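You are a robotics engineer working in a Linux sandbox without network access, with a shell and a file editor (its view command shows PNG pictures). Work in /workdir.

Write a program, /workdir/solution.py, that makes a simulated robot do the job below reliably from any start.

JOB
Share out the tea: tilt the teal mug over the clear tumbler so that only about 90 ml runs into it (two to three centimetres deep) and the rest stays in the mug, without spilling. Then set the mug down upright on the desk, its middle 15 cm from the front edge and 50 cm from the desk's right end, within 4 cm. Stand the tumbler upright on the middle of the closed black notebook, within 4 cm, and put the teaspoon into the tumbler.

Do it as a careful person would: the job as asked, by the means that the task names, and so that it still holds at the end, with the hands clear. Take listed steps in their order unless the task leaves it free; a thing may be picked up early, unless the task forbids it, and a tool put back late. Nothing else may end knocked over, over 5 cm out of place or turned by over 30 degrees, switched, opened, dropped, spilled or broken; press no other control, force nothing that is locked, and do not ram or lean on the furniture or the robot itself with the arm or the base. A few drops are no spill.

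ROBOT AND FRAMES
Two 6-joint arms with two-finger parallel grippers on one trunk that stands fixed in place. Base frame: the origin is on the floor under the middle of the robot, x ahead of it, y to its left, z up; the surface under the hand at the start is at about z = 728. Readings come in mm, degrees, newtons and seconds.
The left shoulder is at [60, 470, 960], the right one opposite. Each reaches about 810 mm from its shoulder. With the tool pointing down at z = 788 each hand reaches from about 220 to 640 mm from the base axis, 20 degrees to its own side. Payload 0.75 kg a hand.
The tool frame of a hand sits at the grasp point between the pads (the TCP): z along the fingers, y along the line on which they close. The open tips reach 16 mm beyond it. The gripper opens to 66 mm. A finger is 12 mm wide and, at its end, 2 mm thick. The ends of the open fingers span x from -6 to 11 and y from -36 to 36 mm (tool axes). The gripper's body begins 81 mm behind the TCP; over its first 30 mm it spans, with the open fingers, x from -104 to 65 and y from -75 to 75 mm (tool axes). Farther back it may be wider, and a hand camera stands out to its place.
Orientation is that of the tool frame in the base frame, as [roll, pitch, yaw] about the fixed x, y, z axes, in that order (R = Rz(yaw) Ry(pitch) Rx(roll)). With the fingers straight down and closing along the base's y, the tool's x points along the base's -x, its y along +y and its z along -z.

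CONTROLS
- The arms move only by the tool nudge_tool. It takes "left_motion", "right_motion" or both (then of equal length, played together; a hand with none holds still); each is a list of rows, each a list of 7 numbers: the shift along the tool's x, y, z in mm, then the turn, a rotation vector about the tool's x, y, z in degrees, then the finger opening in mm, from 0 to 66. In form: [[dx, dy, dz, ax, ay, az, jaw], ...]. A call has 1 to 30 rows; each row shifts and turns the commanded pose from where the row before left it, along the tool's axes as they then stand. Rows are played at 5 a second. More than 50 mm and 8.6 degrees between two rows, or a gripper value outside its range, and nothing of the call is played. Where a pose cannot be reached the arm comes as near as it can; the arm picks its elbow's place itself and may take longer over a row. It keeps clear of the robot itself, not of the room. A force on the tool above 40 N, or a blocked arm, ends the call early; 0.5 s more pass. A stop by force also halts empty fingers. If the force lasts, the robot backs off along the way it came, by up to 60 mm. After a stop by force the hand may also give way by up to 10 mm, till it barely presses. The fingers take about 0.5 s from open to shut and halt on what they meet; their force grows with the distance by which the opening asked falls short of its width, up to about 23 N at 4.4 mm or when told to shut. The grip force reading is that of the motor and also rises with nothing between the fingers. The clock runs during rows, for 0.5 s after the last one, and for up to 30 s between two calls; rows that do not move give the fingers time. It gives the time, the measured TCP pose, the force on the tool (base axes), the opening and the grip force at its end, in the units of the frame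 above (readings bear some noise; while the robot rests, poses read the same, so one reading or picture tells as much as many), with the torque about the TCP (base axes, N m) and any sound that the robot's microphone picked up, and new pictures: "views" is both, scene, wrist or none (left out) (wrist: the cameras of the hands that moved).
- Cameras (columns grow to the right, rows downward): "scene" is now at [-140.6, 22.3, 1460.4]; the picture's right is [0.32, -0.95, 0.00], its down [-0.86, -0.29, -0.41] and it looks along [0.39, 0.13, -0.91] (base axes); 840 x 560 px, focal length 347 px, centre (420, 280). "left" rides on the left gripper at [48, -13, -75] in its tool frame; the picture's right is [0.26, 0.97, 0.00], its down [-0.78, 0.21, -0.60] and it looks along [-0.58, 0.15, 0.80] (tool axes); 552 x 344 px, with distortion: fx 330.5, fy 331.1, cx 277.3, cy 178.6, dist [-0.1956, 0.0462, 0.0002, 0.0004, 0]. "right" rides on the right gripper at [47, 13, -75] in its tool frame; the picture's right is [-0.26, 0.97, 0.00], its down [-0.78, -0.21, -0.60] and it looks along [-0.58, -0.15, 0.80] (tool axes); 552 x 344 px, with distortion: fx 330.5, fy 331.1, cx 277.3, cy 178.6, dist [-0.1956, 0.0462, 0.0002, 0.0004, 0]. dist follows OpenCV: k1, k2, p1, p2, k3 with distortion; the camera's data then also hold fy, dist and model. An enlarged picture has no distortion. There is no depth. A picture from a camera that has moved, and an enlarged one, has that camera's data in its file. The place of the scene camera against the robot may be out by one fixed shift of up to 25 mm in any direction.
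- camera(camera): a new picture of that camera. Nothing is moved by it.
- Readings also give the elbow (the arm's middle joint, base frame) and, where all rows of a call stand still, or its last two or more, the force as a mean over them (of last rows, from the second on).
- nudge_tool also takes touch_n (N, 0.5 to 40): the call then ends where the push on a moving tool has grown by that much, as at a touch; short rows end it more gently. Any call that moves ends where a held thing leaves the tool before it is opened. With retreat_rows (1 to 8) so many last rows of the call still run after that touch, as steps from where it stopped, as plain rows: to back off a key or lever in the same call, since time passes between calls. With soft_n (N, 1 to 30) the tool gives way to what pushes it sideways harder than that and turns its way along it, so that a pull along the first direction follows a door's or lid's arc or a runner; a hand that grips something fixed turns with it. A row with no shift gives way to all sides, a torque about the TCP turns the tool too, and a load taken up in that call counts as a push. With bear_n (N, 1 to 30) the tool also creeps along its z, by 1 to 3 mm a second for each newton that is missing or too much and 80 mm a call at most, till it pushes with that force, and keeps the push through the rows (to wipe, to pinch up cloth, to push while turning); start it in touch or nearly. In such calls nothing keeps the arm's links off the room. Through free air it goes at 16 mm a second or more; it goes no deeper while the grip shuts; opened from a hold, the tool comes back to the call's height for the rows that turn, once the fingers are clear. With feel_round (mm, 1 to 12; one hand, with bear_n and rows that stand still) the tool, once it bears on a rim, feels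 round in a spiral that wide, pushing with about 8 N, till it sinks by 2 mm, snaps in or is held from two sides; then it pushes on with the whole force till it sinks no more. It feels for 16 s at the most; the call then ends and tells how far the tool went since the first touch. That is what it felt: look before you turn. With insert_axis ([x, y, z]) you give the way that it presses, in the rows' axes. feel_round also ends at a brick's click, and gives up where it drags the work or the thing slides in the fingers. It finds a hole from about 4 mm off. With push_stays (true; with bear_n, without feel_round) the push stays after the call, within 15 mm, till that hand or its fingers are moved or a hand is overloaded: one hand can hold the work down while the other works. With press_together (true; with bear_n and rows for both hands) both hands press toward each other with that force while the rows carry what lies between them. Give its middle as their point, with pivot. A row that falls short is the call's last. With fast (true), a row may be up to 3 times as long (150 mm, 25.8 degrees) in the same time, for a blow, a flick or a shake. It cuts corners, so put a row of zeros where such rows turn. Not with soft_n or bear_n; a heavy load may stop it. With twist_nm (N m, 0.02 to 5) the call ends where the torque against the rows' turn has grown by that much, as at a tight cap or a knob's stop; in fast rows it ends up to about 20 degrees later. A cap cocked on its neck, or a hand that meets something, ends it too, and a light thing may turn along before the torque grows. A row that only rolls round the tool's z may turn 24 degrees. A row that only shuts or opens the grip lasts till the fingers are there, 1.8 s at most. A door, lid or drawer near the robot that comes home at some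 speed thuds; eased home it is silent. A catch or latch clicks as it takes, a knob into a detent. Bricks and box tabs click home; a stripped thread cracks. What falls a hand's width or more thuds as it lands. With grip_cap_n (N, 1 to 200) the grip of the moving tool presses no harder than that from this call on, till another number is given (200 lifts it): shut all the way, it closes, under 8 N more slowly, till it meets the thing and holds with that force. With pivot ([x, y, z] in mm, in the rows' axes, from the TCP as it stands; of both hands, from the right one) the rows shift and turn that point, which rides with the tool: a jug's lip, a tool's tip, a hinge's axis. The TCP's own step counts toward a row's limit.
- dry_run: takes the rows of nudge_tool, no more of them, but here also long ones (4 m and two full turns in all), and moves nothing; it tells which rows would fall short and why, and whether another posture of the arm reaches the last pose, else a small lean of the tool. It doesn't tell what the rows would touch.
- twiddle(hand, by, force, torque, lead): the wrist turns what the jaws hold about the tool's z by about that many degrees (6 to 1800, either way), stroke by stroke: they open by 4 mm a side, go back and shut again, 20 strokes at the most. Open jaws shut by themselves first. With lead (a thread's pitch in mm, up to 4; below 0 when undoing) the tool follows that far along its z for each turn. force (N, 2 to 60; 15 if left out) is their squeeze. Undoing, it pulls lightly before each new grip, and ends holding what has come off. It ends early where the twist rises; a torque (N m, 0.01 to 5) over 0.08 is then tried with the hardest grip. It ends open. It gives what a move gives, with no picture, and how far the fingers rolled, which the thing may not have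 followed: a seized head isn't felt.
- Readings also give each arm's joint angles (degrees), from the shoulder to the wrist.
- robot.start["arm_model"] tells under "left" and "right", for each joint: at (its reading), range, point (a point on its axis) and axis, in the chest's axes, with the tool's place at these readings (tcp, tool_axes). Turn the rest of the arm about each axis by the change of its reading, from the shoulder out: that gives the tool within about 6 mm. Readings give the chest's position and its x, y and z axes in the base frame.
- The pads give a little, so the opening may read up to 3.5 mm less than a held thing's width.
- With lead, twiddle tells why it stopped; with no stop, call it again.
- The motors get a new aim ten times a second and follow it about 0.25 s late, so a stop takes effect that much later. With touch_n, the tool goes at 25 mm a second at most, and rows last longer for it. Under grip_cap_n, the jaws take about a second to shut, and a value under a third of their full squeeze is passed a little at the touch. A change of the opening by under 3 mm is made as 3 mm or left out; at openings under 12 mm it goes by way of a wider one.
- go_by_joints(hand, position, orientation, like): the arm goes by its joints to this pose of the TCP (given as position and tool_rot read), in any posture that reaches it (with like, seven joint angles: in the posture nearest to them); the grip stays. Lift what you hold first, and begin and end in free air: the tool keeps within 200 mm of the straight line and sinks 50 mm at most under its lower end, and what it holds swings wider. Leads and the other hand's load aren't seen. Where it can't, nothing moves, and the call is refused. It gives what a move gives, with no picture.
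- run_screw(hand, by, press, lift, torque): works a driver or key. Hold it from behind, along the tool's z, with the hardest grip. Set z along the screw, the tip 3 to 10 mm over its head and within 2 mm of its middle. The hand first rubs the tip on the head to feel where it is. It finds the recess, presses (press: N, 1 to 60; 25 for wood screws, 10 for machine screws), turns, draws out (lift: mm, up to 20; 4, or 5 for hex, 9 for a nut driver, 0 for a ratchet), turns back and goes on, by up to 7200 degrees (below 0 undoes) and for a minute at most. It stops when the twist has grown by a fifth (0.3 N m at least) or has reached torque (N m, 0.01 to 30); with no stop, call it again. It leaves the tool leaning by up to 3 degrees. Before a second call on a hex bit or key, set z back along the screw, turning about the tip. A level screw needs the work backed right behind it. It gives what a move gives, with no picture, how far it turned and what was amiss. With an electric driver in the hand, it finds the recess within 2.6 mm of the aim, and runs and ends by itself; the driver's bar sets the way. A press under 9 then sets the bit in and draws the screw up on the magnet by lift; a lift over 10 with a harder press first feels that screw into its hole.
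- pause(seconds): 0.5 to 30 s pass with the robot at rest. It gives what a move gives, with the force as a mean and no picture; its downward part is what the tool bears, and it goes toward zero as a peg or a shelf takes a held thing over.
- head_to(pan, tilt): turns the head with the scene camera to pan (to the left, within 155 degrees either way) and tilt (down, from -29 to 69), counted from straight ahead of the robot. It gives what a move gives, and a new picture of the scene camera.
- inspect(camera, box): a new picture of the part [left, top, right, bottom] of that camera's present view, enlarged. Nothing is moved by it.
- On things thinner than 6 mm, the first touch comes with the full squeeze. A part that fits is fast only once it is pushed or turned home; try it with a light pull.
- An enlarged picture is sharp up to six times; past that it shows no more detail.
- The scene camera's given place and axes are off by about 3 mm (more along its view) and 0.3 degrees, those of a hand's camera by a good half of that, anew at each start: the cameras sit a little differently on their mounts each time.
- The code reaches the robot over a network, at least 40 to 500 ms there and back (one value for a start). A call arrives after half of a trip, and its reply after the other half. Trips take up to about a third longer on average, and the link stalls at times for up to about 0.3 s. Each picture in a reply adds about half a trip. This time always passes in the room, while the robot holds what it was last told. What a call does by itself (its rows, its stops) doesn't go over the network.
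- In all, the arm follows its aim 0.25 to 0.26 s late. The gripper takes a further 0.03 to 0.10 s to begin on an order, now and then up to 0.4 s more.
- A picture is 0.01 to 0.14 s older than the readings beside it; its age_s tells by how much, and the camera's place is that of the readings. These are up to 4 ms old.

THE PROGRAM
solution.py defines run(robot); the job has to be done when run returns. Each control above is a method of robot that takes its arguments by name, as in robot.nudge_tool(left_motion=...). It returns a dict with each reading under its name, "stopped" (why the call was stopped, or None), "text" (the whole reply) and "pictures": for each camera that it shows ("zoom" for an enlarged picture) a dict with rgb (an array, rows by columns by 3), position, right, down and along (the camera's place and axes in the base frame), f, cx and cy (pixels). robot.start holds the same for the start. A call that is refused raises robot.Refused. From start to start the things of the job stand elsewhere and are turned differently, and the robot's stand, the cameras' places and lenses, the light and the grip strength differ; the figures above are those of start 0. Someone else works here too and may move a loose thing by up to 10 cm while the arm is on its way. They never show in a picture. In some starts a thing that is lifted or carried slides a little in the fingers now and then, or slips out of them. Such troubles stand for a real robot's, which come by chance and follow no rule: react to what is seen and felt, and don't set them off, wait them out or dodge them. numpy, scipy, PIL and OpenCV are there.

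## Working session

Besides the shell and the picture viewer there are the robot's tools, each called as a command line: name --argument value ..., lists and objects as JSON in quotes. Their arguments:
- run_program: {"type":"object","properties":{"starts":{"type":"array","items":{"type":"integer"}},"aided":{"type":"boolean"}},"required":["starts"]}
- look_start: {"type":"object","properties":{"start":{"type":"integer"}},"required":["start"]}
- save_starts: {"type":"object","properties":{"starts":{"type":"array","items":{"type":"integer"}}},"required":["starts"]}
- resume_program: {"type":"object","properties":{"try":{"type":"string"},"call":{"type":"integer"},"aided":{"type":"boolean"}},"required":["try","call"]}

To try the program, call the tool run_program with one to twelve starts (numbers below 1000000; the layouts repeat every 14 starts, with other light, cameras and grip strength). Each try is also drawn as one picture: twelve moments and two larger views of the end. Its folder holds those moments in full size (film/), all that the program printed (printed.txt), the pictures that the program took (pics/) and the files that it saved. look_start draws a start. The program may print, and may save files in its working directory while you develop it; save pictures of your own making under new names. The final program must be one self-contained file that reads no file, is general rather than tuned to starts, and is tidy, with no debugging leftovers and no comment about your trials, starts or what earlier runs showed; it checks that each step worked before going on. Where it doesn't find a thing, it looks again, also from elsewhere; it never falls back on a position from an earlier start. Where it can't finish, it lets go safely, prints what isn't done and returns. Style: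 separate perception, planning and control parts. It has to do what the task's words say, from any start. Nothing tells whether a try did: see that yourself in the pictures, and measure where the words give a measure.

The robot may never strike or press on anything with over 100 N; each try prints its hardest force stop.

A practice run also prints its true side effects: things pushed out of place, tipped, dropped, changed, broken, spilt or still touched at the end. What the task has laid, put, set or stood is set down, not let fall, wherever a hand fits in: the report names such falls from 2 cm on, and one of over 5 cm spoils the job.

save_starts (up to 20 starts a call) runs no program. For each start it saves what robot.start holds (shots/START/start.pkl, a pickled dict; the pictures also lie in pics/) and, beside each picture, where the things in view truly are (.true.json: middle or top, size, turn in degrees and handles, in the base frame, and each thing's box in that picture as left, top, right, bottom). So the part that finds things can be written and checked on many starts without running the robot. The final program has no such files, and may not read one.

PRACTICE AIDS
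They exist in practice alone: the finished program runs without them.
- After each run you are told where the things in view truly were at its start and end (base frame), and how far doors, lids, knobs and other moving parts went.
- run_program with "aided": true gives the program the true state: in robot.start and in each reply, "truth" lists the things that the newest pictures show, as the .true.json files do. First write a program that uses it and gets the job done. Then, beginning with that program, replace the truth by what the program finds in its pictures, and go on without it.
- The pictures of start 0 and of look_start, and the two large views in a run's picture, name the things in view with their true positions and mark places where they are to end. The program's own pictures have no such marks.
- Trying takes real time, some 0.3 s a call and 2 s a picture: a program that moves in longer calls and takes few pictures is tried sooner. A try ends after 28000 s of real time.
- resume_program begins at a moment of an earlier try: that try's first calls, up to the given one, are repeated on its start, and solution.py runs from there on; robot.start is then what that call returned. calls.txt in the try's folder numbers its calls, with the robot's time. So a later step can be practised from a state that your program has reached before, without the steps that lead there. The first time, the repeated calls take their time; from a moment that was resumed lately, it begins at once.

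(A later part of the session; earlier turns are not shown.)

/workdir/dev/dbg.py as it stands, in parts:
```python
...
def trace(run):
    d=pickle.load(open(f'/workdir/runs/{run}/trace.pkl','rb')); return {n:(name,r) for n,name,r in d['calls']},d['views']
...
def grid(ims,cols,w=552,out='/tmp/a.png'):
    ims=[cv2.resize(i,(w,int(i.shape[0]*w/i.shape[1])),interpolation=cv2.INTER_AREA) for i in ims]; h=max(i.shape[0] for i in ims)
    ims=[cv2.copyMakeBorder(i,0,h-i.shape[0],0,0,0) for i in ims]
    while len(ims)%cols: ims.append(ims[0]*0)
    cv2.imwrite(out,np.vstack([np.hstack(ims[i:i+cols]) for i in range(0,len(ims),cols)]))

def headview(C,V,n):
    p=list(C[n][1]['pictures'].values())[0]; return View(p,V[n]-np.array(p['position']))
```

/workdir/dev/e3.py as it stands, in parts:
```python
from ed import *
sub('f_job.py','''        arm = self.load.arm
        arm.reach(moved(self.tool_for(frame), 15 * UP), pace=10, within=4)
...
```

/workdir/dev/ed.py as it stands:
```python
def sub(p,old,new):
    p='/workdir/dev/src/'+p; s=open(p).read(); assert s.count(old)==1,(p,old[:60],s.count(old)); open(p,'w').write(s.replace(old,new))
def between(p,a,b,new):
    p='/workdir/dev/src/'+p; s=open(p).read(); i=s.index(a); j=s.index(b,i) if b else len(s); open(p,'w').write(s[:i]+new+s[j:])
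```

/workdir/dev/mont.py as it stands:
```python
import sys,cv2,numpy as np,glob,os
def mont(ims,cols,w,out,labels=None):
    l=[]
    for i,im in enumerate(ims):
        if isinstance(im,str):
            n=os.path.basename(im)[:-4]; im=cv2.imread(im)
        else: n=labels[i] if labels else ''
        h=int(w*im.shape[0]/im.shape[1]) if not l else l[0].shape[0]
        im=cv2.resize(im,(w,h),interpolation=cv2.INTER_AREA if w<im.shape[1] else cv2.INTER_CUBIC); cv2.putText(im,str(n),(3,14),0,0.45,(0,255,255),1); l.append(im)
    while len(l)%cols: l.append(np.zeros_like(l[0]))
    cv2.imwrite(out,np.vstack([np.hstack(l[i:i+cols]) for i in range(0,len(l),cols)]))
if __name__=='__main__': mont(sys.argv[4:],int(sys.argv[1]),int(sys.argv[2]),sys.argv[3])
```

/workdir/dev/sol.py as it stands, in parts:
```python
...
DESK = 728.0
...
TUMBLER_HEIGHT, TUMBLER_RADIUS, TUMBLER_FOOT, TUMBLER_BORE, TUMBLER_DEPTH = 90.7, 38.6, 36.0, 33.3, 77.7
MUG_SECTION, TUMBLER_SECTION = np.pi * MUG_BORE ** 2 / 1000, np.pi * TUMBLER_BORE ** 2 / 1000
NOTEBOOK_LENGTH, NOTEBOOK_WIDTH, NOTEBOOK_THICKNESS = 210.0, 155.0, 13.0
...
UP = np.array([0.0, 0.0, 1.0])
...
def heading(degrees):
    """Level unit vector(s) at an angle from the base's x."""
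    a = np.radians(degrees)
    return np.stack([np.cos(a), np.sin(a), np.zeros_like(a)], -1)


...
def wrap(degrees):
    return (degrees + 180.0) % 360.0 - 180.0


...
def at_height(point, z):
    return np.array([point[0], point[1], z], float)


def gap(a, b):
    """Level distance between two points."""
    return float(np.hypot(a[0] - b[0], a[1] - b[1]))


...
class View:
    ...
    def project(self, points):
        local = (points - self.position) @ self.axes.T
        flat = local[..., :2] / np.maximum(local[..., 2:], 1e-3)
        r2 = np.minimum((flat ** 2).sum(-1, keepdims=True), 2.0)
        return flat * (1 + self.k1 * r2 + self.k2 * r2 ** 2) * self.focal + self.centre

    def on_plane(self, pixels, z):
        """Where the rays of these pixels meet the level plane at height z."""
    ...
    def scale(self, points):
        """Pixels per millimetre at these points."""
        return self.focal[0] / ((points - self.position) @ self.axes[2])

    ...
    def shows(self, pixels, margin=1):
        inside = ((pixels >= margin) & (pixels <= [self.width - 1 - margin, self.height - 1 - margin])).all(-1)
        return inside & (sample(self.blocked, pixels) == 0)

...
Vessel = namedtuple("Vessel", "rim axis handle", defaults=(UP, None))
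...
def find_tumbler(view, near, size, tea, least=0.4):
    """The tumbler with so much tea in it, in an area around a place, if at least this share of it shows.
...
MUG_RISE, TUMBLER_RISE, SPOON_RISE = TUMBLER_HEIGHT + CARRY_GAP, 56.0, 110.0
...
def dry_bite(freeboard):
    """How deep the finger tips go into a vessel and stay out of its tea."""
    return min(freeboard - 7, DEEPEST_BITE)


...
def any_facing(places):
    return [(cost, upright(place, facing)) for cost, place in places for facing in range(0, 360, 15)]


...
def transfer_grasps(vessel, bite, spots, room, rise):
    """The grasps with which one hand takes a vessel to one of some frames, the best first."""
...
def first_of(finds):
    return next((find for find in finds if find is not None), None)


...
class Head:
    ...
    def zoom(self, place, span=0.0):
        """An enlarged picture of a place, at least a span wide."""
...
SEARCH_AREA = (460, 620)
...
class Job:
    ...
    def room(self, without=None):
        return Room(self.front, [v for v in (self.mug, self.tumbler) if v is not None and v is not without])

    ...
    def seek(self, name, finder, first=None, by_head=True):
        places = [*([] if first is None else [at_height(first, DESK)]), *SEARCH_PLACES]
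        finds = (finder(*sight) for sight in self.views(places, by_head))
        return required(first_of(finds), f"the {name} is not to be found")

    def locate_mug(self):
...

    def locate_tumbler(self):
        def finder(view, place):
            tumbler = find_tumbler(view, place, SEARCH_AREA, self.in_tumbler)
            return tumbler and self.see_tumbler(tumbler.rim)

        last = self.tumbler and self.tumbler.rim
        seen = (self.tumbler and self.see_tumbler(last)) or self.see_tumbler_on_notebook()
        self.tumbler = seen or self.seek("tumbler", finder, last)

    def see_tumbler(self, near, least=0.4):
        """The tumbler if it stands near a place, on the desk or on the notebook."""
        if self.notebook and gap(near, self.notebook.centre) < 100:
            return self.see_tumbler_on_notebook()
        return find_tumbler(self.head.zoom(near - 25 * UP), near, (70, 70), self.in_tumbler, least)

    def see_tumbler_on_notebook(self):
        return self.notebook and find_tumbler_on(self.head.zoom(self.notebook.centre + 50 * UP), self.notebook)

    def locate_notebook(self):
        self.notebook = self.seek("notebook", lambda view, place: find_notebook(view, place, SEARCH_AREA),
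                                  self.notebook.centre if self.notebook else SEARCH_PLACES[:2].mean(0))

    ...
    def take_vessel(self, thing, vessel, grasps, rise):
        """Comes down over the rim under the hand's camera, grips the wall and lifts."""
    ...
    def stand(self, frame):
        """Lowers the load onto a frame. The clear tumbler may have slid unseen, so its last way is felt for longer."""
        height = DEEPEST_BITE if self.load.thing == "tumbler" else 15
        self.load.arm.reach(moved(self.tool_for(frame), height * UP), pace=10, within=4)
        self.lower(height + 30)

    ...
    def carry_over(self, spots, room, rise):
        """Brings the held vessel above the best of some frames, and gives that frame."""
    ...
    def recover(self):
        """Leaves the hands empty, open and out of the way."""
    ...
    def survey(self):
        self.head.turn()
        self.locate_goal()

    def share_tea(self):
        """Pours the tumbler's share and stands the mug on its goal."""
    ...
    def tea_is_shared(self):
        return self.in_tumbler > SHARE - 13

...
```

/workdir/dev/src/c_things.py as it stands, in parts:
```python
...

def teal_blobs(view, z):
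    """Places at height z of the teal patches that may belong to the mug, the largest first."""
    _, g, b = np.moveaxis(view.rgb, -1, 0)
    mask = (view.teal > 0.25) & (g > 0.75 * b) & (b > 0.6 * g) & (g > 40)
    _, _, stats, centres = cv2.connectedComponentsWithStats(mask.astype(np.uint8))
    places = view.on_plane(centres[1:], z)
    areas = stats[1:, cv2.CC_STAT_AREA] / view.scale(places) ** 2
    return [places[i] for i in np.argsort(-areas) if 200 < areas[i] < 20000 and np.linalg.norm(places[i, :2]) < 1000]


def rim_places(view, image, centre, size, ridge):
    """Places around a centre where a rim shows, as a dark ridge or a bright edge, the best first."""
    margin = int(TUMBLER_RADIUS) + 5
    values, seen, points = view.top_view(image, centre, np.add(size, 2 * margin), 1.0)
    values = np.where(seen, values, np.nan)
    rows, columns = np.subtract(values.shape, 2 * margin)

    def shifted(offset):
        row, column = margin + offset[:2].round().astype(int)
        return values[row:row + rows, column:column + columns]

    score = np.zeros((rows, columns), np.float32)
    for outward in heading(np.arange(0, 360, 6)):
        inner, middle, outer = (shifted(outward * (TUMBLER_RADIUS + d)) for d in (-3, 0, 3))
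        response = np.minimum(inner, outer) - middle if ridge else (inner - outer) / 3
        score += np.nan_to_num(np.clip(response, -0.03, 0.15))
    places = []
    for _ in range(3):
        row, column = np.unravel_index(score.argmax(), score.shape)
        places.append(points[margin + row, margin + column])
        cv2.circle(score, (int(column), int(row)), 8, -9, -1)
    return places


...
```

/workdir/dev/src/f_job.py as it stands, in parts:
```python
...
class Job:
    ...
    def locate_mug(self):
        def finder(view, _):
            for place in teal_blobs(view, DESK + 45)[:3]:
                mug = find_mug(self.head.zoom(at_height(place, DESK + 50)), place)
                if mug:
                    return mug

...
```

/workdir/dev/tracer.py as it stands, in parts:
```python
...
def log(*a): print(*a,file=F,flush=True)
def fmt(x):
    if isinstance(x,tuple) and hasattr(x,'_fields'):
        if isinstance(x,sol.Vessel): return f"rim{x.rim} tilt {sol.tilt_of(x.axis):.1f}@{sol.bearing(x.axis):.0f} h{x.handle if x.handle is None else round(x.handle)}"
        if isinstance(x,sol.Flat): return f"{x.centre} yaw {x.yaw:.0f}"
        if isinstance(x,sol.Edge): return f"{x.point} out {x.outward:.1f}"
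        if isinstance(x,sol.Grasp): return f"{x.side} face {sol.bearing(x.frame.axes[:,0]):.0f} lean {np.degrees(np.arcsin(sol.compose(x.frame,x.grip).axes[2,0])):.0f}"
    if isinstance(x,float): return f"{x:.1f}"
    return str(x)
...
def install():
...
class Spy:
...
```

View /tmp/a.png

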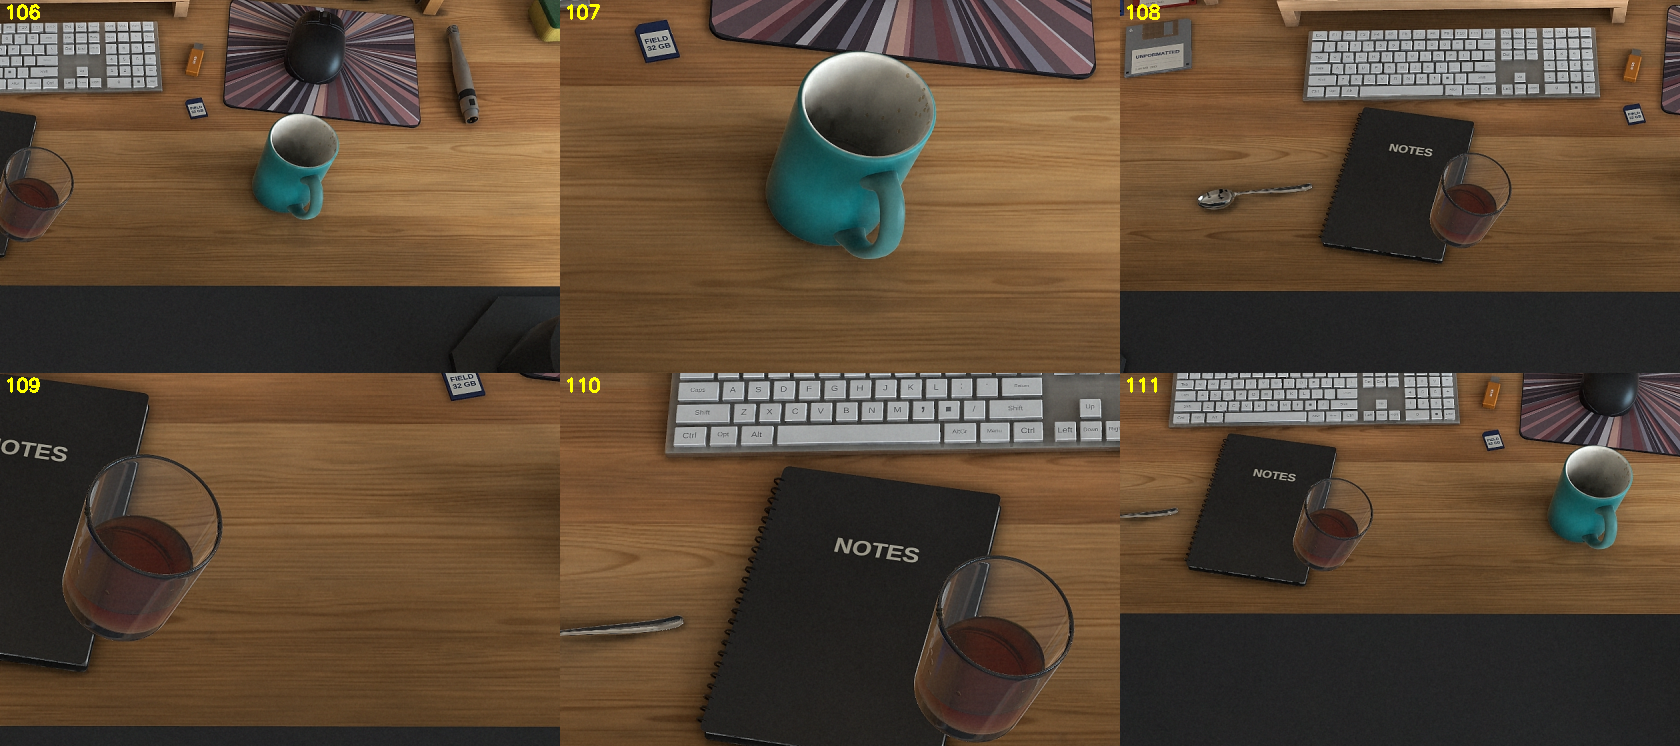

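```bash
cd /workdir/dev; cat > /tmp/e1.py <<'EOF'
import sys; sys.path.insert(0,'/workdir/dev')
from ed import *
between('c_things.py','def teal_blobs(','def rim_places','''def blobs(view, mask, z):
    """Places at height z of the patches of a mask that are about a vessel's size or less, the largest first."""
    _, _, stats, centres = cv2.connectedComponentsWithStats(mask.astype(np.uint8))
    places = view.on_plane(centres[1:], z)
    areas = stats[1:, cv2.CC_STAT_AREA] / view.scale(places) ** 2
    return [places[i] for i in np.argsort(-areas) if 200 < areas[i] < 20000 and np.linalg.norm(places[i, :2]) < 1000]


def teal_blobs(view):
    _, g, b = np.moveaxis(view.rgb, -1, 0)
    return blobs(view, (view.teal > 0.25) & (g > 0.75 * b) & (b > 0.6 * g) & (g > 40), DESK + 45)


def tea_blobs(view):
    """Tea is redder than the wood: its green is nearer to its blue than to its red."""
    r, g, b = np.moveaxis(cv2.GaussianBlur(view.rgb, (0, 0), 2) + 5, -1, 0)
    red = ((r - g) / (r + g) - (g - b) / (g + b) > 0.1).astype(np.uint8)
    return blobs(view, cv2.morphologyEx(red, cv2.MORPH_OPEN, np.ones((15, 15))), DESK + 35)


''')
sub('f_job.py','teal_blobs(view, DESK + 45)','teal_blobs(view)')
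EOF
python /tmp/e1.py; python build.py; ls ../runs/*/trace.pkl | wc -l; ls -d ../runs/03[3-6]* | head -40; ls ../runs/036_start40013/pics | head -100 | tr '\n' ' '; cat ../runs/036_start40013/pics/060*.json
```

```text
1781 lines
74
../runs/033_start315
../runs/033_start316
../runs/033_start317
../runs/033_start318
../runs/033_start319
../runs/033_start320
../runs/033_start321
../runs/034_start322
../runs/034_start323
../runs/034_start324
../runs/034_start325
../runs/034_start326
../runs/034_start327
../runs/034_start328
../runs/035_start40001
../runs/035_start40002
../runs/035_start40003
../runs/035_start40004
../runs/035_start40005
../runs/035_start40006
../runs/035_start40007
../runs/036_start40008
../runs/036_start40009
../runs/036_start40010
../runs/036_start40011
../runs/036_start40012
../runs/036_start40013
../runs/036_start40014
000_left.json 000_left.png 000_right.json 000_right.png 000_scene.json 000_scene.png 004_scene.json 004_scene.png 005_zoom.json 005_zoom.png 006_zoom.json 006_zoom.png 007_zoom.json 007_zoom.png 008_scene.json 008_scene.png 009_scene.json 009_scene.png 014_right.json 014_right.png 015_zoom.json 015_zoom.png 020_zoom.json 020_zoom.png 021_zoom.json 021_zoom.png 022_zoom.json 022_zoom.png 023_zoom.json 023_zoom.png 024_zoom.json 024_zoom.png 028_right.json 028_right.png 031_right.json 031_right.png 033_right.json 033_right.png 039_right.json 039_right.png 043_right.json 043_right.png 044_zoom.json 044_zoom.png 046_zoom.json 046_zoom.png 049_zoom.json 049_zoom.png 053_zoom.json 053_zoom.png 054_zoom.json 054_zoom.png 055_right.json 055_right.png 059_right.json 059_right.png 060_zoom.json 060_zoom.png 063_right.json 063_right.png 065_right.json 065_right.png 066_zoom.json 066_zoom.png 086_zoom.json 086_zoom.png 087_zoom.json 087_zoom.png 088_zoom.json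 088_zoom.png 089_zoom.json 089_zoom.png 092_right.json 092_right.png 094_right.json 094_right.png 096_right.json 096_right.png 106_zoom.json 106_zoom.png 139_zoom.json 139_zoom.png 140_zoom.json 140_zoom.png 141_zoom.json 141_zoom.png 142_zoom.json 142_zoom.png 143_zoom.json 143_zoom.png 144_zoom.json 144_zoom.png 148_left.json 148_left.png 152_left.json 152_left.png 170_zoom.json 170_zoom.png 171_zoom.json 171_zoom.png {"position": [-137.4, 0.1, 1460.0], "right": [0.0008, -1.0, 0.0], "down": [-0.9139, -0.0007, -0.406], "along": [0.406, 0.0003, -0.9139], "f": 2312.6, "cx": 35.0, "cy": 834.2, "age_s": 0.103}
```

```bash
cd /workdir/dev; cat > t80.py <<'EOF'
from dbg import *
import re,os
res=[]
for tp in sorted(glob.glob('/workdir/runs/*/trace.pkl')):
    run=tp.split('/')[-2]
    if int(run[:3])<20: continue
    L=open(os.path.dirname(tp)+'/log.txt').read().split('\n')
    try: C,V=trace(run)
    except Exception as e: continue
    poured=False
    for i,l in enumerate(L):
        if 'tea_in_tumbler' in l: poured=True
        m=re.search(r'find_notebook: \[.*pic=(\d+)',l)
        if poured and m and i+1<len(L):
            m2=re.search(r'find_tumbler(_on)?: rim\[ *([-\d.]+) +([-\d.]+) +([-\d.]+)',L[i+1])
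            if not m2: continue
            n=int(m.group(1)); rim=np.array([float(x) for x in m2.groups()[1:]])
            if n not in C or 'zoom' not in C[n][1].get('pictures',{}): continue
            v=headview(C,V,n)
            if not v.shows(v.project(rim-55*UP),20): continue
            B=tea_blobs(v); d=[gap(b,rim) for b in B]
            k=int(np.argmin(d)) if d else -1
            res.append((run,n,bool(m2.group(1)),len(B),k,(B[k]-rim)[:2].round() if d else None))
for r in res:
    if r[4]!=0 or np.abs(r[5]).max()>15: print(r)
print(len(res), np.bincount([r[3] for r in res]))
o=np.array([r[5] for r in res if r[4]==0 and not r[2]]); print(o.mean(0),o.std(0))
o=np.array([r[5] for r in res if r[4]==0 and r[2]]); print(o.mean(0),o.std(0))
EOF
time python t80.py
```

```text
('027_start108', 62, False, 4, 1, array([-5., -0.]))
('027_start108', 103, True, 4, 3, array([24., 11.]))
('027_start108', 131, True, 5, 1, array([-10.,  -2.]))
('027_start109', 70, False, 3, 2, array([13., -2.]))
('027_start109', 111, True, 1, 0, array([ 131., -329.]))
('027_start109', 141, True, 4, 1, array([-5.,  5.]))
('027_start110', 69, False, 5, 2, array([-7.,  0.]))
('027_start110', 108, True, 3, 1, array([25., 10.]))
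('027_start111', 68, False, 4, 1, array([-6.,  0.]))
('027_start111', 109, True, 3, 2, array([29.,  3.]))
('027_start111', 121, True, 2, 0, array([ 122., -332.]))
('027_start111', 150, True, 3, 1, array([-3.,  3.]))
('027_start112', 69, False, 2, 1, array([-5., -0.]))
('027_start112', 110, True, 1, 0, array([ 156., -281.]))
('027_start112', 152, True, 1, 0, array([ 149., -314.]))
('027_start112', 184, True, 2, 1, array([-1., -2.]))
('027_start113', 86, False, 4, 1, array([-6.,  0.]))
('027_start113', 126, True, 2, 1, array([26.,  7.]))
('027_start113', 152, True, 2, 1, array([26.,  5.]))
('027_start113', 184, True, 3, 1, array([-12.,   0.]))
('027_start118', 66, False, 3, 2, array([17., -1.]))
('027_start118', 109, True, 0, -1, None)
('027_start118', 133, True, 0, -1, None)
('027_start119', 66, False, 4, 1, array([-6., -1.]))
('027_start119', 108, True, 3, 1, array([21.,  7.]))
('027_start119', 120, True, 3, 1, array([21.,  7.]))
('027_start119', 131, True, 3, 1, array([21.,  7.]))
('027_start119', 158, True, 5, 1, array([-10.,   3.]))
('027_start120', 68, False, 4, 1, array([-7.,  0.]))
('027_start120', 108, True, 4, 3, array([28., -1.]))
('027_start120', 149, True, 3, 0, array([ 130., -331.]))
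('027_start120', 178, True, 5, 1, array([-11.,   1.]))
('027_start121', 109, False, 4, 1, array([17., -1.]))
('027_start121', 148, True, 1, 0, array([-269.,   49.]))
('027_start121', 182, True, 4, 2, array([ 5., 21.]))
('028_start135', 155, True, 3, 1, array([-245.,   36.]))
('028_start149', 239, True, 2, 1, array([-274.,   47.]))
('028_start163', 143, True, 1, 0, array([-104., -323.]))
('028_start163', 179, True, 4, 1, array([  6., -17.]))
('028_start177', 150, True, 8, 6, array([-29.,  -2.]))
('028_start191', 148, True, 1, 0, array([-259.,   39.]))
('028_start191', 181, True, 4, 2, array([  8., -13.]))
('028_start205', 146, True, 4, 2, array([-247.,   32.]))
('028_start205', 181, True, 7, 4, array([-1., 21.]))
('028_start205', 227, True, 6, 2, array([  4., -10.]))
('029_start135', 147, True, 3, 0, array([-247.,   37.]))
('029_start149', 144, True, 2, 1, array([-271.,   39.]))
('029_start191', 189, True, 8, 4, array([-29.,  -0.]))
('029_start191', 223, True, 5, 1, array([-12.,  -2.]))
('029_start205', 146, True, 3, 1, array([-248.,   31.]))
('031_start308', 79, False, 3, 1, array([-5.,  0.]))
('031_start308', 121, True, 2, 0, array([ 143., -262.]))
('031_start308', 162, True, 2, 0, array([ 141., -312.]))
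('031_start308', 194, True, 3, 1, array([-3., 10.]))
('031_start310', 67, False, 5, 2, array([15., -2.]))
('031_start310', 106, True, 2, 1, array([25., 10.]))
('031_start310', 134, True, 3, 1, array([-4.,  3.]))
('031_start313', 66, False, 2, 1, array([-6.,  0.]))
('031_start313', 112, True, 2, 1, array([26.,  6.]))
('031_start313', 141, True, 2, 1, array([-6.,  3.]))
('032_start111', 71, False, 4, 1, array([-6.,  0.]))
('032_start111', 120, True, 2, 0, array([ 118., -331.]))
('032_start111', 152, True, 3, 1, array([-7.,  2.]))
('032_start118', 68, False, 3, 2, array([16., -1.]))
('032_start118', 118, True, 0, -1, None)
('032_start119', 68, False, 4, 1, array([-7., -0.]))
('032_start119', 117, True, 3, 1, array([21.,  7.]))
('032_start119', 146, True, 5, 1, array([-11.,   6.]))
('032_start135', 168, True, 3, 1, array([-243.,   34.]))
('032_start308', 83, False, 3, 1, array([-5., -0.]))
('032_start308', 133, True, 2, 0, array([ 145., -259.]))
('032_start308', 183, True, 2, 0, array([ 144., -312.]))
('032_start308', 217, True, 3, 1, array([-4.,  2.]))
('032_start313', 70, False, 2, 1, array([-6.,  1.]))
('032_start313', 126, True, 3, 2, array([-5., 17.]))
('032_start313', 157, True, 2, 1, array([-11.,  -0.]))
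('039_start313', 70, False, 4, 1, array([-6.,  0.]))
('039_start313', 124, True, 3, 2, array([-5., 16.]))
('039_start313', 147, True, 2, 1, array([26.,  5.]))
('039_start313', 188, True, 3, 2, array([-4., 13.]))
('039_start313', 205, True, 3, 2, array([-5., 14.]))
('039_start313', 263, True, 3, 2, array([-3., 17.]))
('039_start313', 292, True, 3, 2, array([-7., 16.]))
('039_start313', 309, True, 3, 2, array([-5., 15.]))
('039_start313', 338, True, 3, 2, array([-3., 18.]))
('039_start313', 367, True, 3, 2, array([-3., 16.]))
('039_start313', 384, True, 3, 2, array([-6., 13.]))
('039_start313', 413, True, 3, 2, array([-4., 13.]))
('039_start313', 442, True, 3, 2, array([-3., 19.]))
('039_start313', 459, True, 3, 2, array([-4., 12.]))
('039_start313', 488, True, 3, 2, array([-3., 16.]))
('039_start313', 517, True, 3, 2, array([-5., 14.]))
('039_start313', 534, True, 3, 2, array([-3., 15.]))
('039_start40014', 85, False, 3, 1, array([-5.,  1.]))
129 [ 3  9 26 40 24 13  7  4  3]
[-7.9  0.4] [1.3 1.4]
[  19.5 -133.6] [125.5 156.2]
real	0m8.276s
user	0m3.757s
sys	0m3.482s
```

```bash
cd /workdir/dev; cat > t81.py <<'EOF'
from dbg import *
ims=[]
for run,n in (('027_start108',62),('027_start109',70),('027_start118',66),('027_start118',109),('027_start110',69),('039_start40014',108),('027_start121',109),('028_start177',150),('031_start310',67)):
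    C,V=trace(run); v=headview(C,V,n)
    r,g,b=np.moveaxis(cv2.GaussianBlur(v.rgb,(0,0),2)+5,-1,0)
    red=(r-g)/(r+g)-(g-b)/(g+b)
    im=v.rgb[:,:,::-1].astype(np.uint8).copy()
    m=cv2.morphologyEx((red>0.1).astype(np.uint8),cv2.MORPH_OPEN,np.ones((15,15)))
    c,_=cv2.findContours(m,cv2.RETR_LIST,cv2.CHAIN_APPROX_SIMPLE); cv2.drawContours(im,c,-1,(0,255,0),2)
    print(run,n,np.median(red),np.percentile(red,[10,90]),v.rgb.shape)
    ims.append(im)
grid(ims,3,w=560)
EOF
python t81.py
```

```text
027_start108 62 -0.026736677 [-0.1  0. ] (560, 840, 3)
027_start109 70 -0.048590913 [-0.1 -0. ] (560, 840, 3)
027_start118 66 -0.046342745 [-0.1 -0. ] (560, 840, 3)
027_start118 109 -0.04863847 [-0.1 -0. ] (560, 840, 3)
027_start110 69 -0.00026550144 [-0.  0.] (560, 840, 3)
039_start40014 108 -0.036492206 [-0.1  0. ] (560, 840, 3)
027_start121 109 -0.036221653 [-0.1 -0. ] (560, 840, 3)
028_start177 150 0.008291654 [-0.   0.1] (560, 840, 3)
031_start310 67 -0.034954064 [-0.1  0. ] (560, 840, 3)
```

View /tmp/a.png

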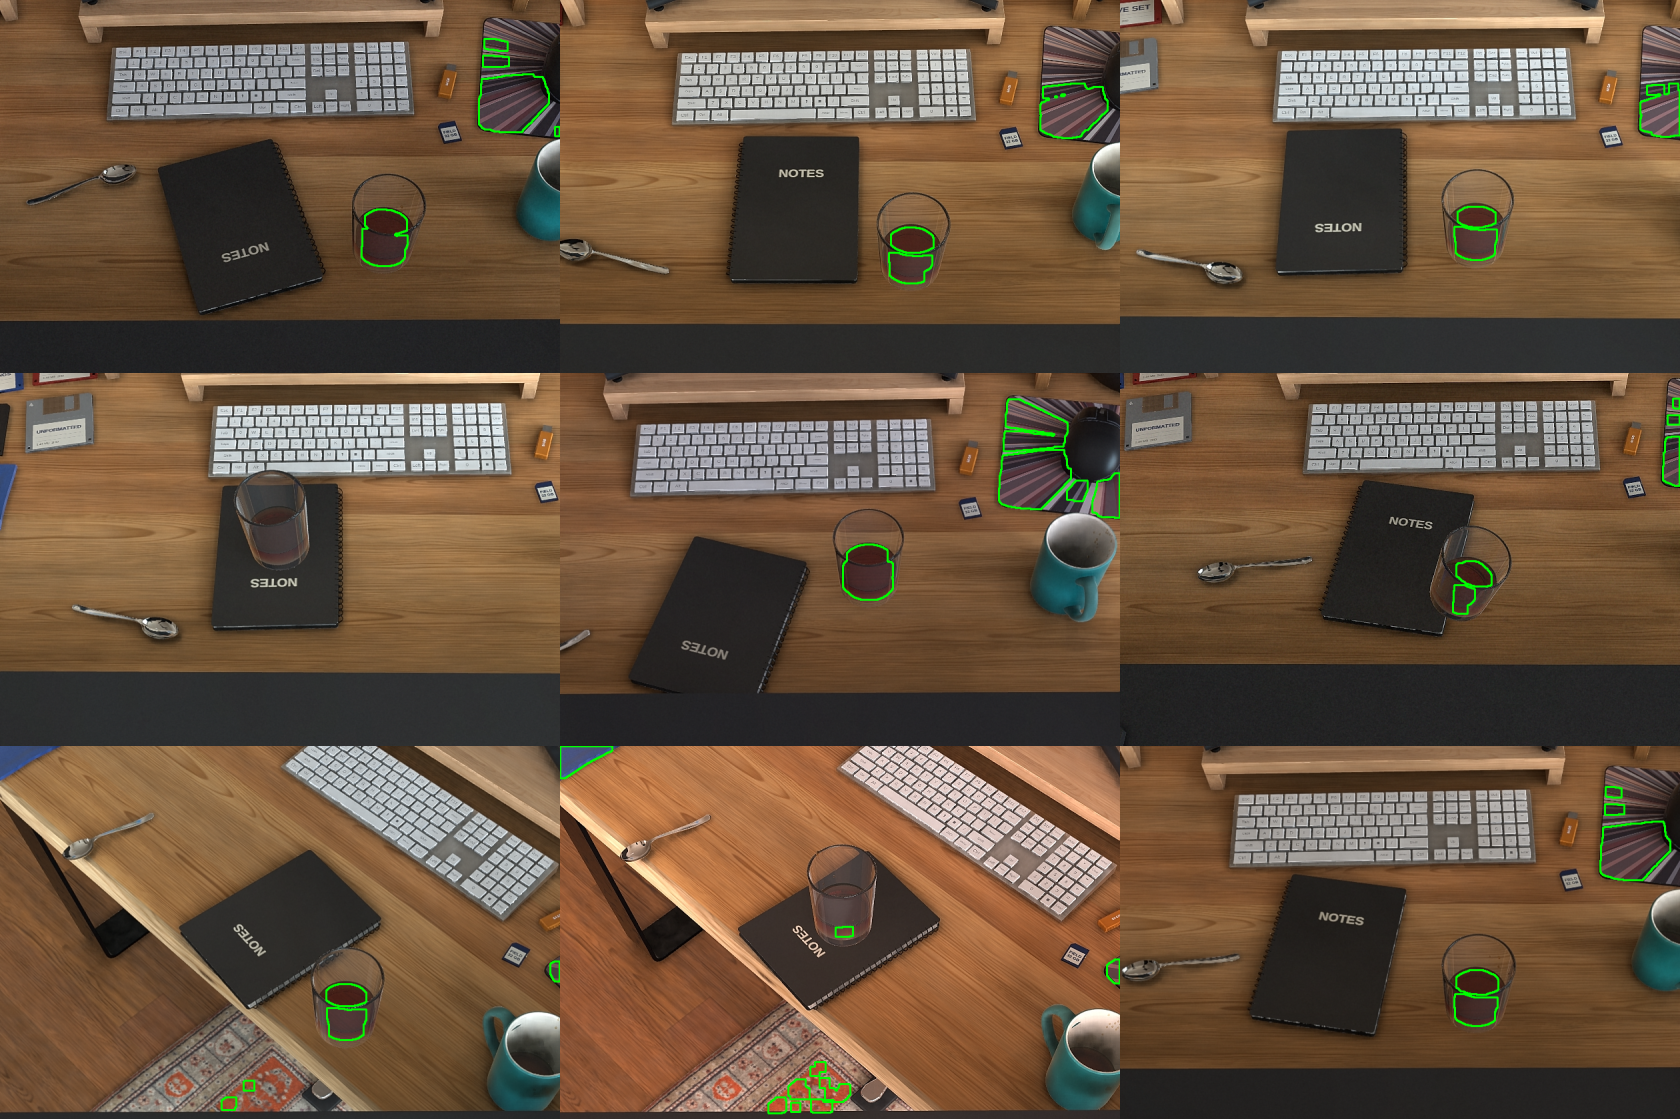

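```bash
cd /workdir/dev; cat > /tmp/e1.py <<'EOF'
import sys; sys.path.insert(0,'/workdir/dev')
from ed import *
sub('c_things.py','''    r, g, b = np.moveaxis(cv2.GaussianBlur(view.rgb, (0, 0), 2) + 5, -1, 0)''','''    r, g, b = np.moveaxis(cv2.GaussianBlur(view.rgb, (0, 0), 3) + 5, -1, 0)''')
between('f_job.py','    def locate_tumbler(self):','    def see_tumbler_on_notebook','''    def locate_tumbler(self):
        def finder(view, place):
            teas = sorted(tea_blobs(view), key=lambda tea: gap(tea, place))[:3] if self.in_tumbler else []
            by_tea = first_of(self.see_tumbler(at_height(tea, DESK + TUMBLER_HEIGHT)) for tea in teas)
            by_rim = None if by_tea else find_tumbler(view, place, SEARCH_AREA, self.in_tumbler)
            return by_tea or (by_rim and self.see_tumbler(by_rim.rim))

        last = self.tumbler and self.tumbler.rim
        seen = (self.tumbler and self.see_tumbler(last)) or self.see_tumbler_on_notebook()
        self.tumbler = seen or self.seek("tumbler", finder, last)

    def see_tumbler(self, near, least=0.4):
        """The tumbler if it stands near a place, on the notebook or on the desk."""
        on_notebook = self.notebook and gap(near, self.notebook.centre) < 100 and self.see_tumbler_on_notebook()
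        return on_notebook or find_tumbler(self.head.zoom(near - 25 * UP), near, (70, 70), self.in_tumbler, least)

''')
EOF
python /tmp/e1.py; python build.py
cat > stage.py <<'EOF'
"""dev: stands the tumbler at places around the notebook's edge and lets the program find it again"""
import sol,tracer,numpy as np,traceback,pickle
from sol import *
from tracer import log,ST,fmt
SPOTS=[]
def run(robot):
    tracer.F=open('log.txt','w'); ST['views']=[]; ST['all']=[]; ST['clock']=0; tracer.install()
    spy=tracer.Spy(robot); job=Job(spy); cases=[]
    try:
        job.recover(); job.survey(); job.recover()
        if robot.start.get('clock',0)>100: job.in_tumbler=90.; job.in_mug=45.
        for _ in range(4):
            try:
                job.recover()
                if not job.tea_is_shared(): job.share_tea()
            except Mishap as e: print(e)
        job.recover(); job.locate_mug(); job.locate_notebook(); job.locate_tumbler()
        for way,beyond in SPOTS:
            try:
                job.recover(); job.locate_notebook(); nb=job.notebook
                k=int(round(wrap(way-nb.yaw)/90)); out=heading(nb.yaw+90*k)
                place=nb.centre+out*((NOTEBOOK_LENGTH if k%2==0 else NOTEBOOK_WIDTH)/2+beyond)+TUMBLER_HEIGHT*UP
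                inland=(job.front.point-place)@heading(job.front.outward)
                if inland<62 or inland>235 or place[0]<235: print('skip',way,beyond,place.round(),inland); continue
                spots=any_facing([(0.0,place)]); room=job.room(job.tumbler)
                bite=dry_bite(TUMBLER_DEPTH-job.in_tumbler/TUMBLER_SECTION)
                job.tries.clear()
                job.take_vessel('tumbler',job.tumbler,transfer_grasps(job.tumbler,bite,spots,room,TUMBLER_RISE),TUMBLER_RISE+13)
                job.stand(job.carry_over(spots,room,TUMBLER_RISE))
            except Mishap as e: print('staging',way,beyond,e)
            job.recover(); job.locate_notebook()
            job.head.zoom(job.notebook.centre,700); wide=ST['call']; t=ST['truth']['tumbler']
            c=np.array(t['centre'],float); job.head.zoom(c+20*UP); close=ST['call']; job.head.zoom(job.notebook.centre+50*UP)
            job.tumbler=Vessel(at_height(job.notebook.centre+150*heading(-90),818.7)); n0=ST['call']
            try: job.locate_tumbler(); print(way,beyond,'true',c,t.get('tilt'),'found',fmt(job.tumbler),'calls',ST['call']-n0)
            except Mishap as e:
                print(way,beyond,'true',c,t.get('tilt'),'NOT FOUND'); job.tumbler=Vessel(c+45*UP)
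            cases.append(dict(wide=wide,close=close,truth=t,notebook=tuple(job.notebook),tea=job.in_tumbler))
    except Exception: log(traceback.format_exc()); print(traceback.format_exc()[-400:])
    finally: pickle.dump(dict(calls=ST['all'],views=dict(ST['views']),cases=cases),open('trace.pkl','wb'))
EOF
cat > ../solution.py <<'EOF'
import sys
sys.path.insert(0,'/workdir/dev')
import stage
stage.SPOTS[:]=[(-90,-8),(-90,8),(-90,25),(180,-10),(180,12),(90,-8),(90,10),(90,28),(-140,10),(-140,25)]
run=stage.run
EOF
```

```text
1782 lines
```

run_program --starts '[40014,135,110]' --aided true

```text
start 40014: the program ran to its end; ended at 1059 s after 579 calls; force stops 0; side effects: none; picture: runs/044_start40014/film.png
truly, at the start (base frame, mm): mug middle [302.0, -214.0, 775.0], turned 112.0 degrees; tumbler middle [307.0, -40.0, 774.0], turned 133.0 degrees; desk front top [335.0, -100.0, 728.0], turned -90.0 degrees; notebook middle [383.0, 137.0, 734.0], turned -100.0 degrees; teaspoon middle [364.0, 315.0, 735.0], turned 103.0 degrees; monitor power button middle [671.0, -215.0, 868.0], slid to -0.0 (shut 0.0, open 2.0); memory card middle [496.0, -168.0, 729.0], turned -78.0 degrees; usb stick middle [579.0, -172.0, 732.0], turned -105.0 degrees; input one release tab middle [701.0, -310.0, 857.0], turned to -0.0 degrees (shut 0.0, open 30.0); wireless mouse middle [595.0, -338.0, 752.0], turned -104.0 degrees; keypad zero key middle [533.0, -66.0, 736.0], slid to -0.0 (shut 0.0, open 2.0); input two release tab middle [693.0, -352.0, 857.0], turned to -0.0 degrees (shut 0.0, open 30.0); input one gain knob middle [696.0, -331.0, 849.0], turned to 0.0 degrees (shut 0.0, open 270.0); right speaker power switch middle [669.0, -483.0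, 1109.0], turned to -11.0 degrees (shut -11.0, open 11.0); left mouse button middle [627.0, -330.0, 762.0], slid to -0.0 (shut 0.0, open 1.0); input two gain knob middle [689.0, -373.0, 849.0], turned to 0.0 degrees (shut 0.0, open 270.0)
truly, at the end (base frame, mm): mug middle [349.0, -268.0, 775.0], turned -168.0 degrees; tumbler middle [359.0, 29.0, 780.0], turned -147.0 degrees; desk front top [335.0, -100.0, 728.0], turned -90.0 degrees; notebook middle [383.0, 137.0, 734.0], turned -99.0 degrees; teaspoon middle [364.0, 316.0, 735.0], turned 103.0 degrees; microfibre cloth middle [379.0, 694.0, 731.0], its own corners [[214.0, 864.0, 731.0], [212.0, 540.0, 732.0], [535.0, 532.0, 731.0], [537.0, 855.0, 733.0]], 100% lying open; condenser microphone middle [550.0, -530.0, 738.0], turned 87.0 degrees; headphone volume knob middle [668.0, -490.0, 849.0], turned to 0.0 degrees (shut 0.0, open 270.0); main volume knob middle [673.0, -461.0, 842.0], turned to 45.0 degrees (shut 0.0, open 270.0); wireless mouse middle [595.0, -338.0, 752.0], turned -104.0 degrees; mouse pad middle [580.0, -346.0, 729.0], turned -98.0 degrees; headphone plug middle [678.0, -492.0, 822.0], turned -100.0 degrees; right mouse button middle [619.0, -360.0, 762.0], slid to -0.0 (shut 0.0, open 1.0); monitor mix knob middle [686.0, -392.0, 848.0], turned to 135.0 degrees (shut 0.0, open 270.0); floppy disk middle [595.0, 605.0, 730.0], turned -84.0 degrees
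truly, parts that move: monitor power button slides from 0 (shut) to 2 (open) mm: -0 at the start, -0 to -0 on the way, -0 at the end; input one release tab turns from 0 (shut) to 30 (open) degrees: -0 at the start, -0 to -0 on the way, -0 at the end; keypad zero key slides from 0 (shut) to 2 (open) mm: -0 at the start, -0 to -0 on the way, -0 at the end; input two release tab turns from 0 (shut) to 30 (open) degrees: -0 at the start, -0 to -0 on the way, -0 at the end; input one gain knob turns from 0 (shut) to 270 (open) degrees: 0 at the start, 0 to 0 on the way, 0 at the end; right speaker power switch turns from -11 (shut) to 11 (open) degrees: -11 at the start, -11 to -11 on the way, -11 at the end; left mouse button slides from 0 (shut) to 1 (open) mm: -0 at the start, -0 to -0 on the way, -0 at the end; input two gain knob turns from 0 (shut) to 270 (open) degrees: 0 at the start, 0 to 0 on the way, 0 at the end
The tumbler holds 91 ml.
-90 -8 true [366.  70. 787.] 0 found rim[365.5  69.2 831.7] tilt 0.0@0 hNone calls 2
-90 8 true [365.  39. 782.] 18 found rim[362.2  24.3 825.3] tilt 17.6@-103 hNone calls 5
-90 25 true [361.  28. 780.] 13 found rim[359.1  17.5 824.4] tilt 12.7@-103 hNone calls 1
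180 -10 true [290. 154. 787.] 0 found rim[289.5 151.5 831.7] tilt 0.0@0 hNone calls 2
180 12 true [256. 161. 782.] 16 found rim[243.4 161.5 825.4] tilt 18.0@171 hNone calls 4
90 -8 true [390. 200. 787.] 0 found rim[388.8 197.7 831.7] tilt 0.0@0 hNone calls 2
90 10 true [403. 239. 781.] 16 found rim[405.  249.2 824.9] tilt 15.0@78 hNone calls 4
90 28 true [397. 248. 781.] 14 found rim[400.6 255.8 824.5] tilt 13.2@70 hNone calls 4
-140 10 true [372.  40. 783.] 20 found rim[369.   23.9 825.5] tilt 18.8@-102 hNone calls 5
-140 25 true [359.  29. 780.] 13 found rim[357.2  17.8 824.4] tilt 12.7@-103 hNone calls 1

start 135: the program ran to its end; ended at 190 s after 113 calls; force stops 0; side effects: none; picture: runs/044_start135/film.png
truly, at the start (base frame, mm): mug middle [297.0, -211.0, 775.0], turned 42.0 degrees; tumbler middle [433.0, -158.0, 774.0], turned 177.0 degrees; desk front top [378.0, -95.0, 728.0], turned -135.0 degrees; notebook middle [483.0, 35.0, 734.0], turned 38.0 degrees; teaspoon middle [639.0, 270.0, 735.0], turned 128.0 degrees; memory card middle [444.0, -257.0, 729.0], turned -123.0 degrees; enter key middle [513.0, -243.0, 736.0], slid to -0.0 (shut 0.0, open 2.0); keypad point key middle [525.0, -230.0, 736.0], slid to -0.0 (shut 0.0, open 2.0)
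truly, at the end (base frame, mm): mug middle [278.0, -229.0, 775.0], turned 39.0 degrees; tumbler middle [555.0, -34.0, 787.0], turned 120.0 degrees; desk front top [378.0, -95.0, 728.0], turned -135.0 degrees; notebook middle [483.0, 35.0, 734.0], turned 38.0 degrees; teaspoon middle [639.0, 270.0, 735.0], turned 128.0 degrees; altgr key middle [639.0, -111.0, 736.0], slid to -0.0 (shut 0.0, open 2.0); menu key middle [623.0, -128.0, 736.0], slid to -0.0 (shut 0.0, open 2.0); right ctrl key middle [607.0, -144.0, 736.0], slid to -0.0 (shut 0.0, open 2.0); slash key middle [646.0, -131.0, 738.0], slid to -0.0 (shut 0.0, open 2.0); point key middle [658.0, -118.0, 738.0], slid to -0.0 (shut 0.0, open 2.0); comma key middle [670.0, -105.0, 738.0], slid to -0.0 (shut 0.0, open 2.0); right shift key middle [626.0, -151.0, 738.0], slid to -0.0 (shut 0.0, open 2.0); left key middle [589.0, -163.0, 736.0], slid to -0.0 (shut 0.0, open 2.0); m key middle [683.0, -93.0, 738.0], slid to -0.0 (shut 0.0, open 2.0); space bar middle [687.0, -61.0, 736.0], slid to -0.0 (shut 0.0, open 2.0); semicolon key middle [666.0, -137.0, 739.0], slid to -0.0 (shut 0.0, open 2.0)
truly, parts that move: enter key slides from 0 (shut) to 2 (open) mm: -0 at the start, -0 to -0 on the way, -0 at the end; keypad point key slides from 0 (shut) to 2 (open) mm: -0 at the start, -0 to -0 on the way, -0 at the end; monitor mix knob turns from 0 (shut) to 270 (open) degrees: 135 at the start, 135 to 135 on the way, 135 at the end; input two gain knob turns from 0 (shut) to 270 (open) degrees: 0 at the start, 0 to 0 on the way, 0 at the end; main volume knob turns from 0 (shut) to 270 (open) degrees: 45 at the start, 45 to 45 on the way, 45 at the end; headphone volume knob turns from 0 (shut) to 270 (open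) degrees: 0 at the start, 0 to 0 on the way, 0 at the end; right mouse button slides from 0 (shut) to 1 (open) mm: -0 at the start, -0 to -0 on the way, -0 at the end; left mouse button slides from 0 (shut) to 1 (open) mm: -0 at the start, -0 to -0 on the way, -0 at the end
The tumbler holds 92 ml.
 in park
    arm.rise(DESK + 190 - arm.tool.position[2])
    ~~~~~~~~^^^^^^^^^^^^^^^^^^^^^^^^^^^^^^^^^^^
  File "/workdir/dev/sol.py", line 1250, in rise
    self.move(required(first_of(paths), "the arm cannot rise"), pace)
              ~~~~~~~~^^^^^^^^^^^^^^^^^^^^^^^^^^^^^^^^^^^^^^^^
  File "/workdir/dev/sol.py", line 1154, in required
    raise Mishap(complaint)
sol.Mishap: the arm cannot rise

start 110: the program ran to its end; ended at 699 s after 418 calls; force stops 0; side effects: none; picture: runs/044_start110/film.png
truly, at the start (base frame, mm): mug middle [294.0, -145.0, 775.0], turned 61.0 degrees; tumbler middle [379.0, 14.0, 774.0], turned 138.0 degrees; desk front top [335.0, -50.0, 728.0], turned -90.0 degrees; notebook middle [323.0, 187.0, 734.0], turned 74.0 degrees; teaspoon middle [269.0, 402.0, 735.0], turned 129.0 degrees; memory card middle [496.0, -118.0, 729.0], turned -78.0 degrees; enter key middle [534.0, -59.0, 736.0], slid to -0.0 (shut 0.0, open 2.0); keypad point key middle [534.0, -42.0, 736.0], slid to -0.0 (shut 0.0, open 2.0); keypad zero key middle [533.0, -15.0, 736.0], slid to -0.0 (shut 0.0, open 2.0); right key middle [533.0, 16.0, 736.0], slid to -0.0 (shut 0.0, open 2.0); keypad equals key middle [553.0, -59.0, 738.0], slid to -0.0 (shut 0.0, open 2.0); keypad three key middle [553.0, -41.0, 738.0], slid to -0.0 (shut 0.0, open 2.0); keypad two key middle [552.0, -24.0, 738.0], slid to -0.0 (shut 0.0, open 2.0); down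 key middle [532.0, 34.0, 736.0], slid to -0.0 (shut 0.0, open 2.0); keypad one key middle [552.0, -6.0, 738.0], slid to -0.0 (shut 0.0, open 2.0); left key middle [532.0, 51.0, 736.0], slid to -0.0 (shut 0.0, open 2.0)
truly, at the end (base frame, mm): mug middle [358.0, -225.0, 775.0], turned -173.0 degrees; tumbler middle [290.0, 86.0, 781.0], turned 152.0 degrees; desk front top [335.0, -50.0, 728.0], turned -90.0 degrees; notebook middle [323.0, 187.0, 734.0], turned 74.0 degrees; teaspoon middle [269.0, 402.0, 735.0], turned 129.0 degrees; microfibre cloth middle [379.0, 744.0, 731.0], its own corners [[213.0, 914.0, 731.0], [211.0, 590.0, 732.0], [534.0, 582.0, 731.0], [536.0, 905.0, 733.0]], 100% lying open; condenser microphone middle [550.0, -480.0, 738.0], turned 87.0 degrees; headphone volume knob middle [668.0, -440.0, 849.0], turned to 0.0 degrees (shut 0.0, open 270.0); main volume knob middle [673.0, -411.0, 842.0], turned to 45.0 degrees (shut 0.0, open 270.0); headphone plug middle [678.0, -442.0, 822.0], turned -100.0 degrees; ctrl key middle [527.0, 308.0, 736.0], slid to -0.0 (shut 0.0, open 2.0)
truly, parts that move: enter key slides from 0 (shut) to 2 (open) mm: -0 at the start, -0 to -0 on the way, -0 at the end; keypad point key slides from 0 (shut) to 2 (open) mm: -0 at the start, -0 to -0 on the way, -0 at the end; keypad zero key slides from 0 (shut) to 2 (open) mm: -0 at the start, -0 to -0 on the way, -0 at the end; right key slides from 0 (shut) to 2 (open) mm: -0 at the start, -0 to -0 on the way, -0 at the end; keypad equals key slides from 0 (shut) to 2 (open) mm: -0 at the start, -0 to -0 on the way, -0 at the end; keypad three key slides from 0 (shut) to 2 (open) mm: -0 at the start, -0 to -0 on the way, -0 at the end; keypad two key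 slides from 0 (shut) to 2 (open) mm: -0 at the start, -0 to -0 on the way, -0 at the end; down key slides from 0 (shut) to 2 (open) mm: -0 at the start, -0 to -0 on the way, -0 at the end
The tumbler holds 84 ml.
-90 -8 true [303. 118. 787.] 0 found rim[301.9 118.8 831.7] tilt 0.0@0 hNone calls 2
staging -90 8 the rim is not where it was
-90 8 true [303. 118. 787.] 0 found rim[301.9 118.9 831.7] tilt 0.0@0 hNone calls 2
-90 25 true [304.  81. 781.] 14 found rim[301.7  72.  824.5] tilt 13.2@-112 hNone calls 1
skip 180 -10 [228. 213. 832.] 26.392579995340782
skip 180 12 [207. 219. 832.] 5.412744335094251
90 -8 true [346. 254. 787.] 0 found rim[344.  254.  831.7] tilt 0.0@0 hNone calls 2
90 10 true [357. 284. 782.] 16 found rim[360.  296.6 825.1] tilt 15.9@72 hNone calls 5
90 28 true [356. 286. 781.] 16 found rim[359.1 298.1 825. ] tilt 15.4@72 hNone calls 5
-140 10 true [296.  83. 781.] 14 found rim[293.9  74.4 824.5] tilt 13.2@-113 hNone calls 1
-140 25 true [290.  86. 781.] 15 found rim[287.5  77.2 824.6] tilt 13.5@-112 hNone calls 1
```

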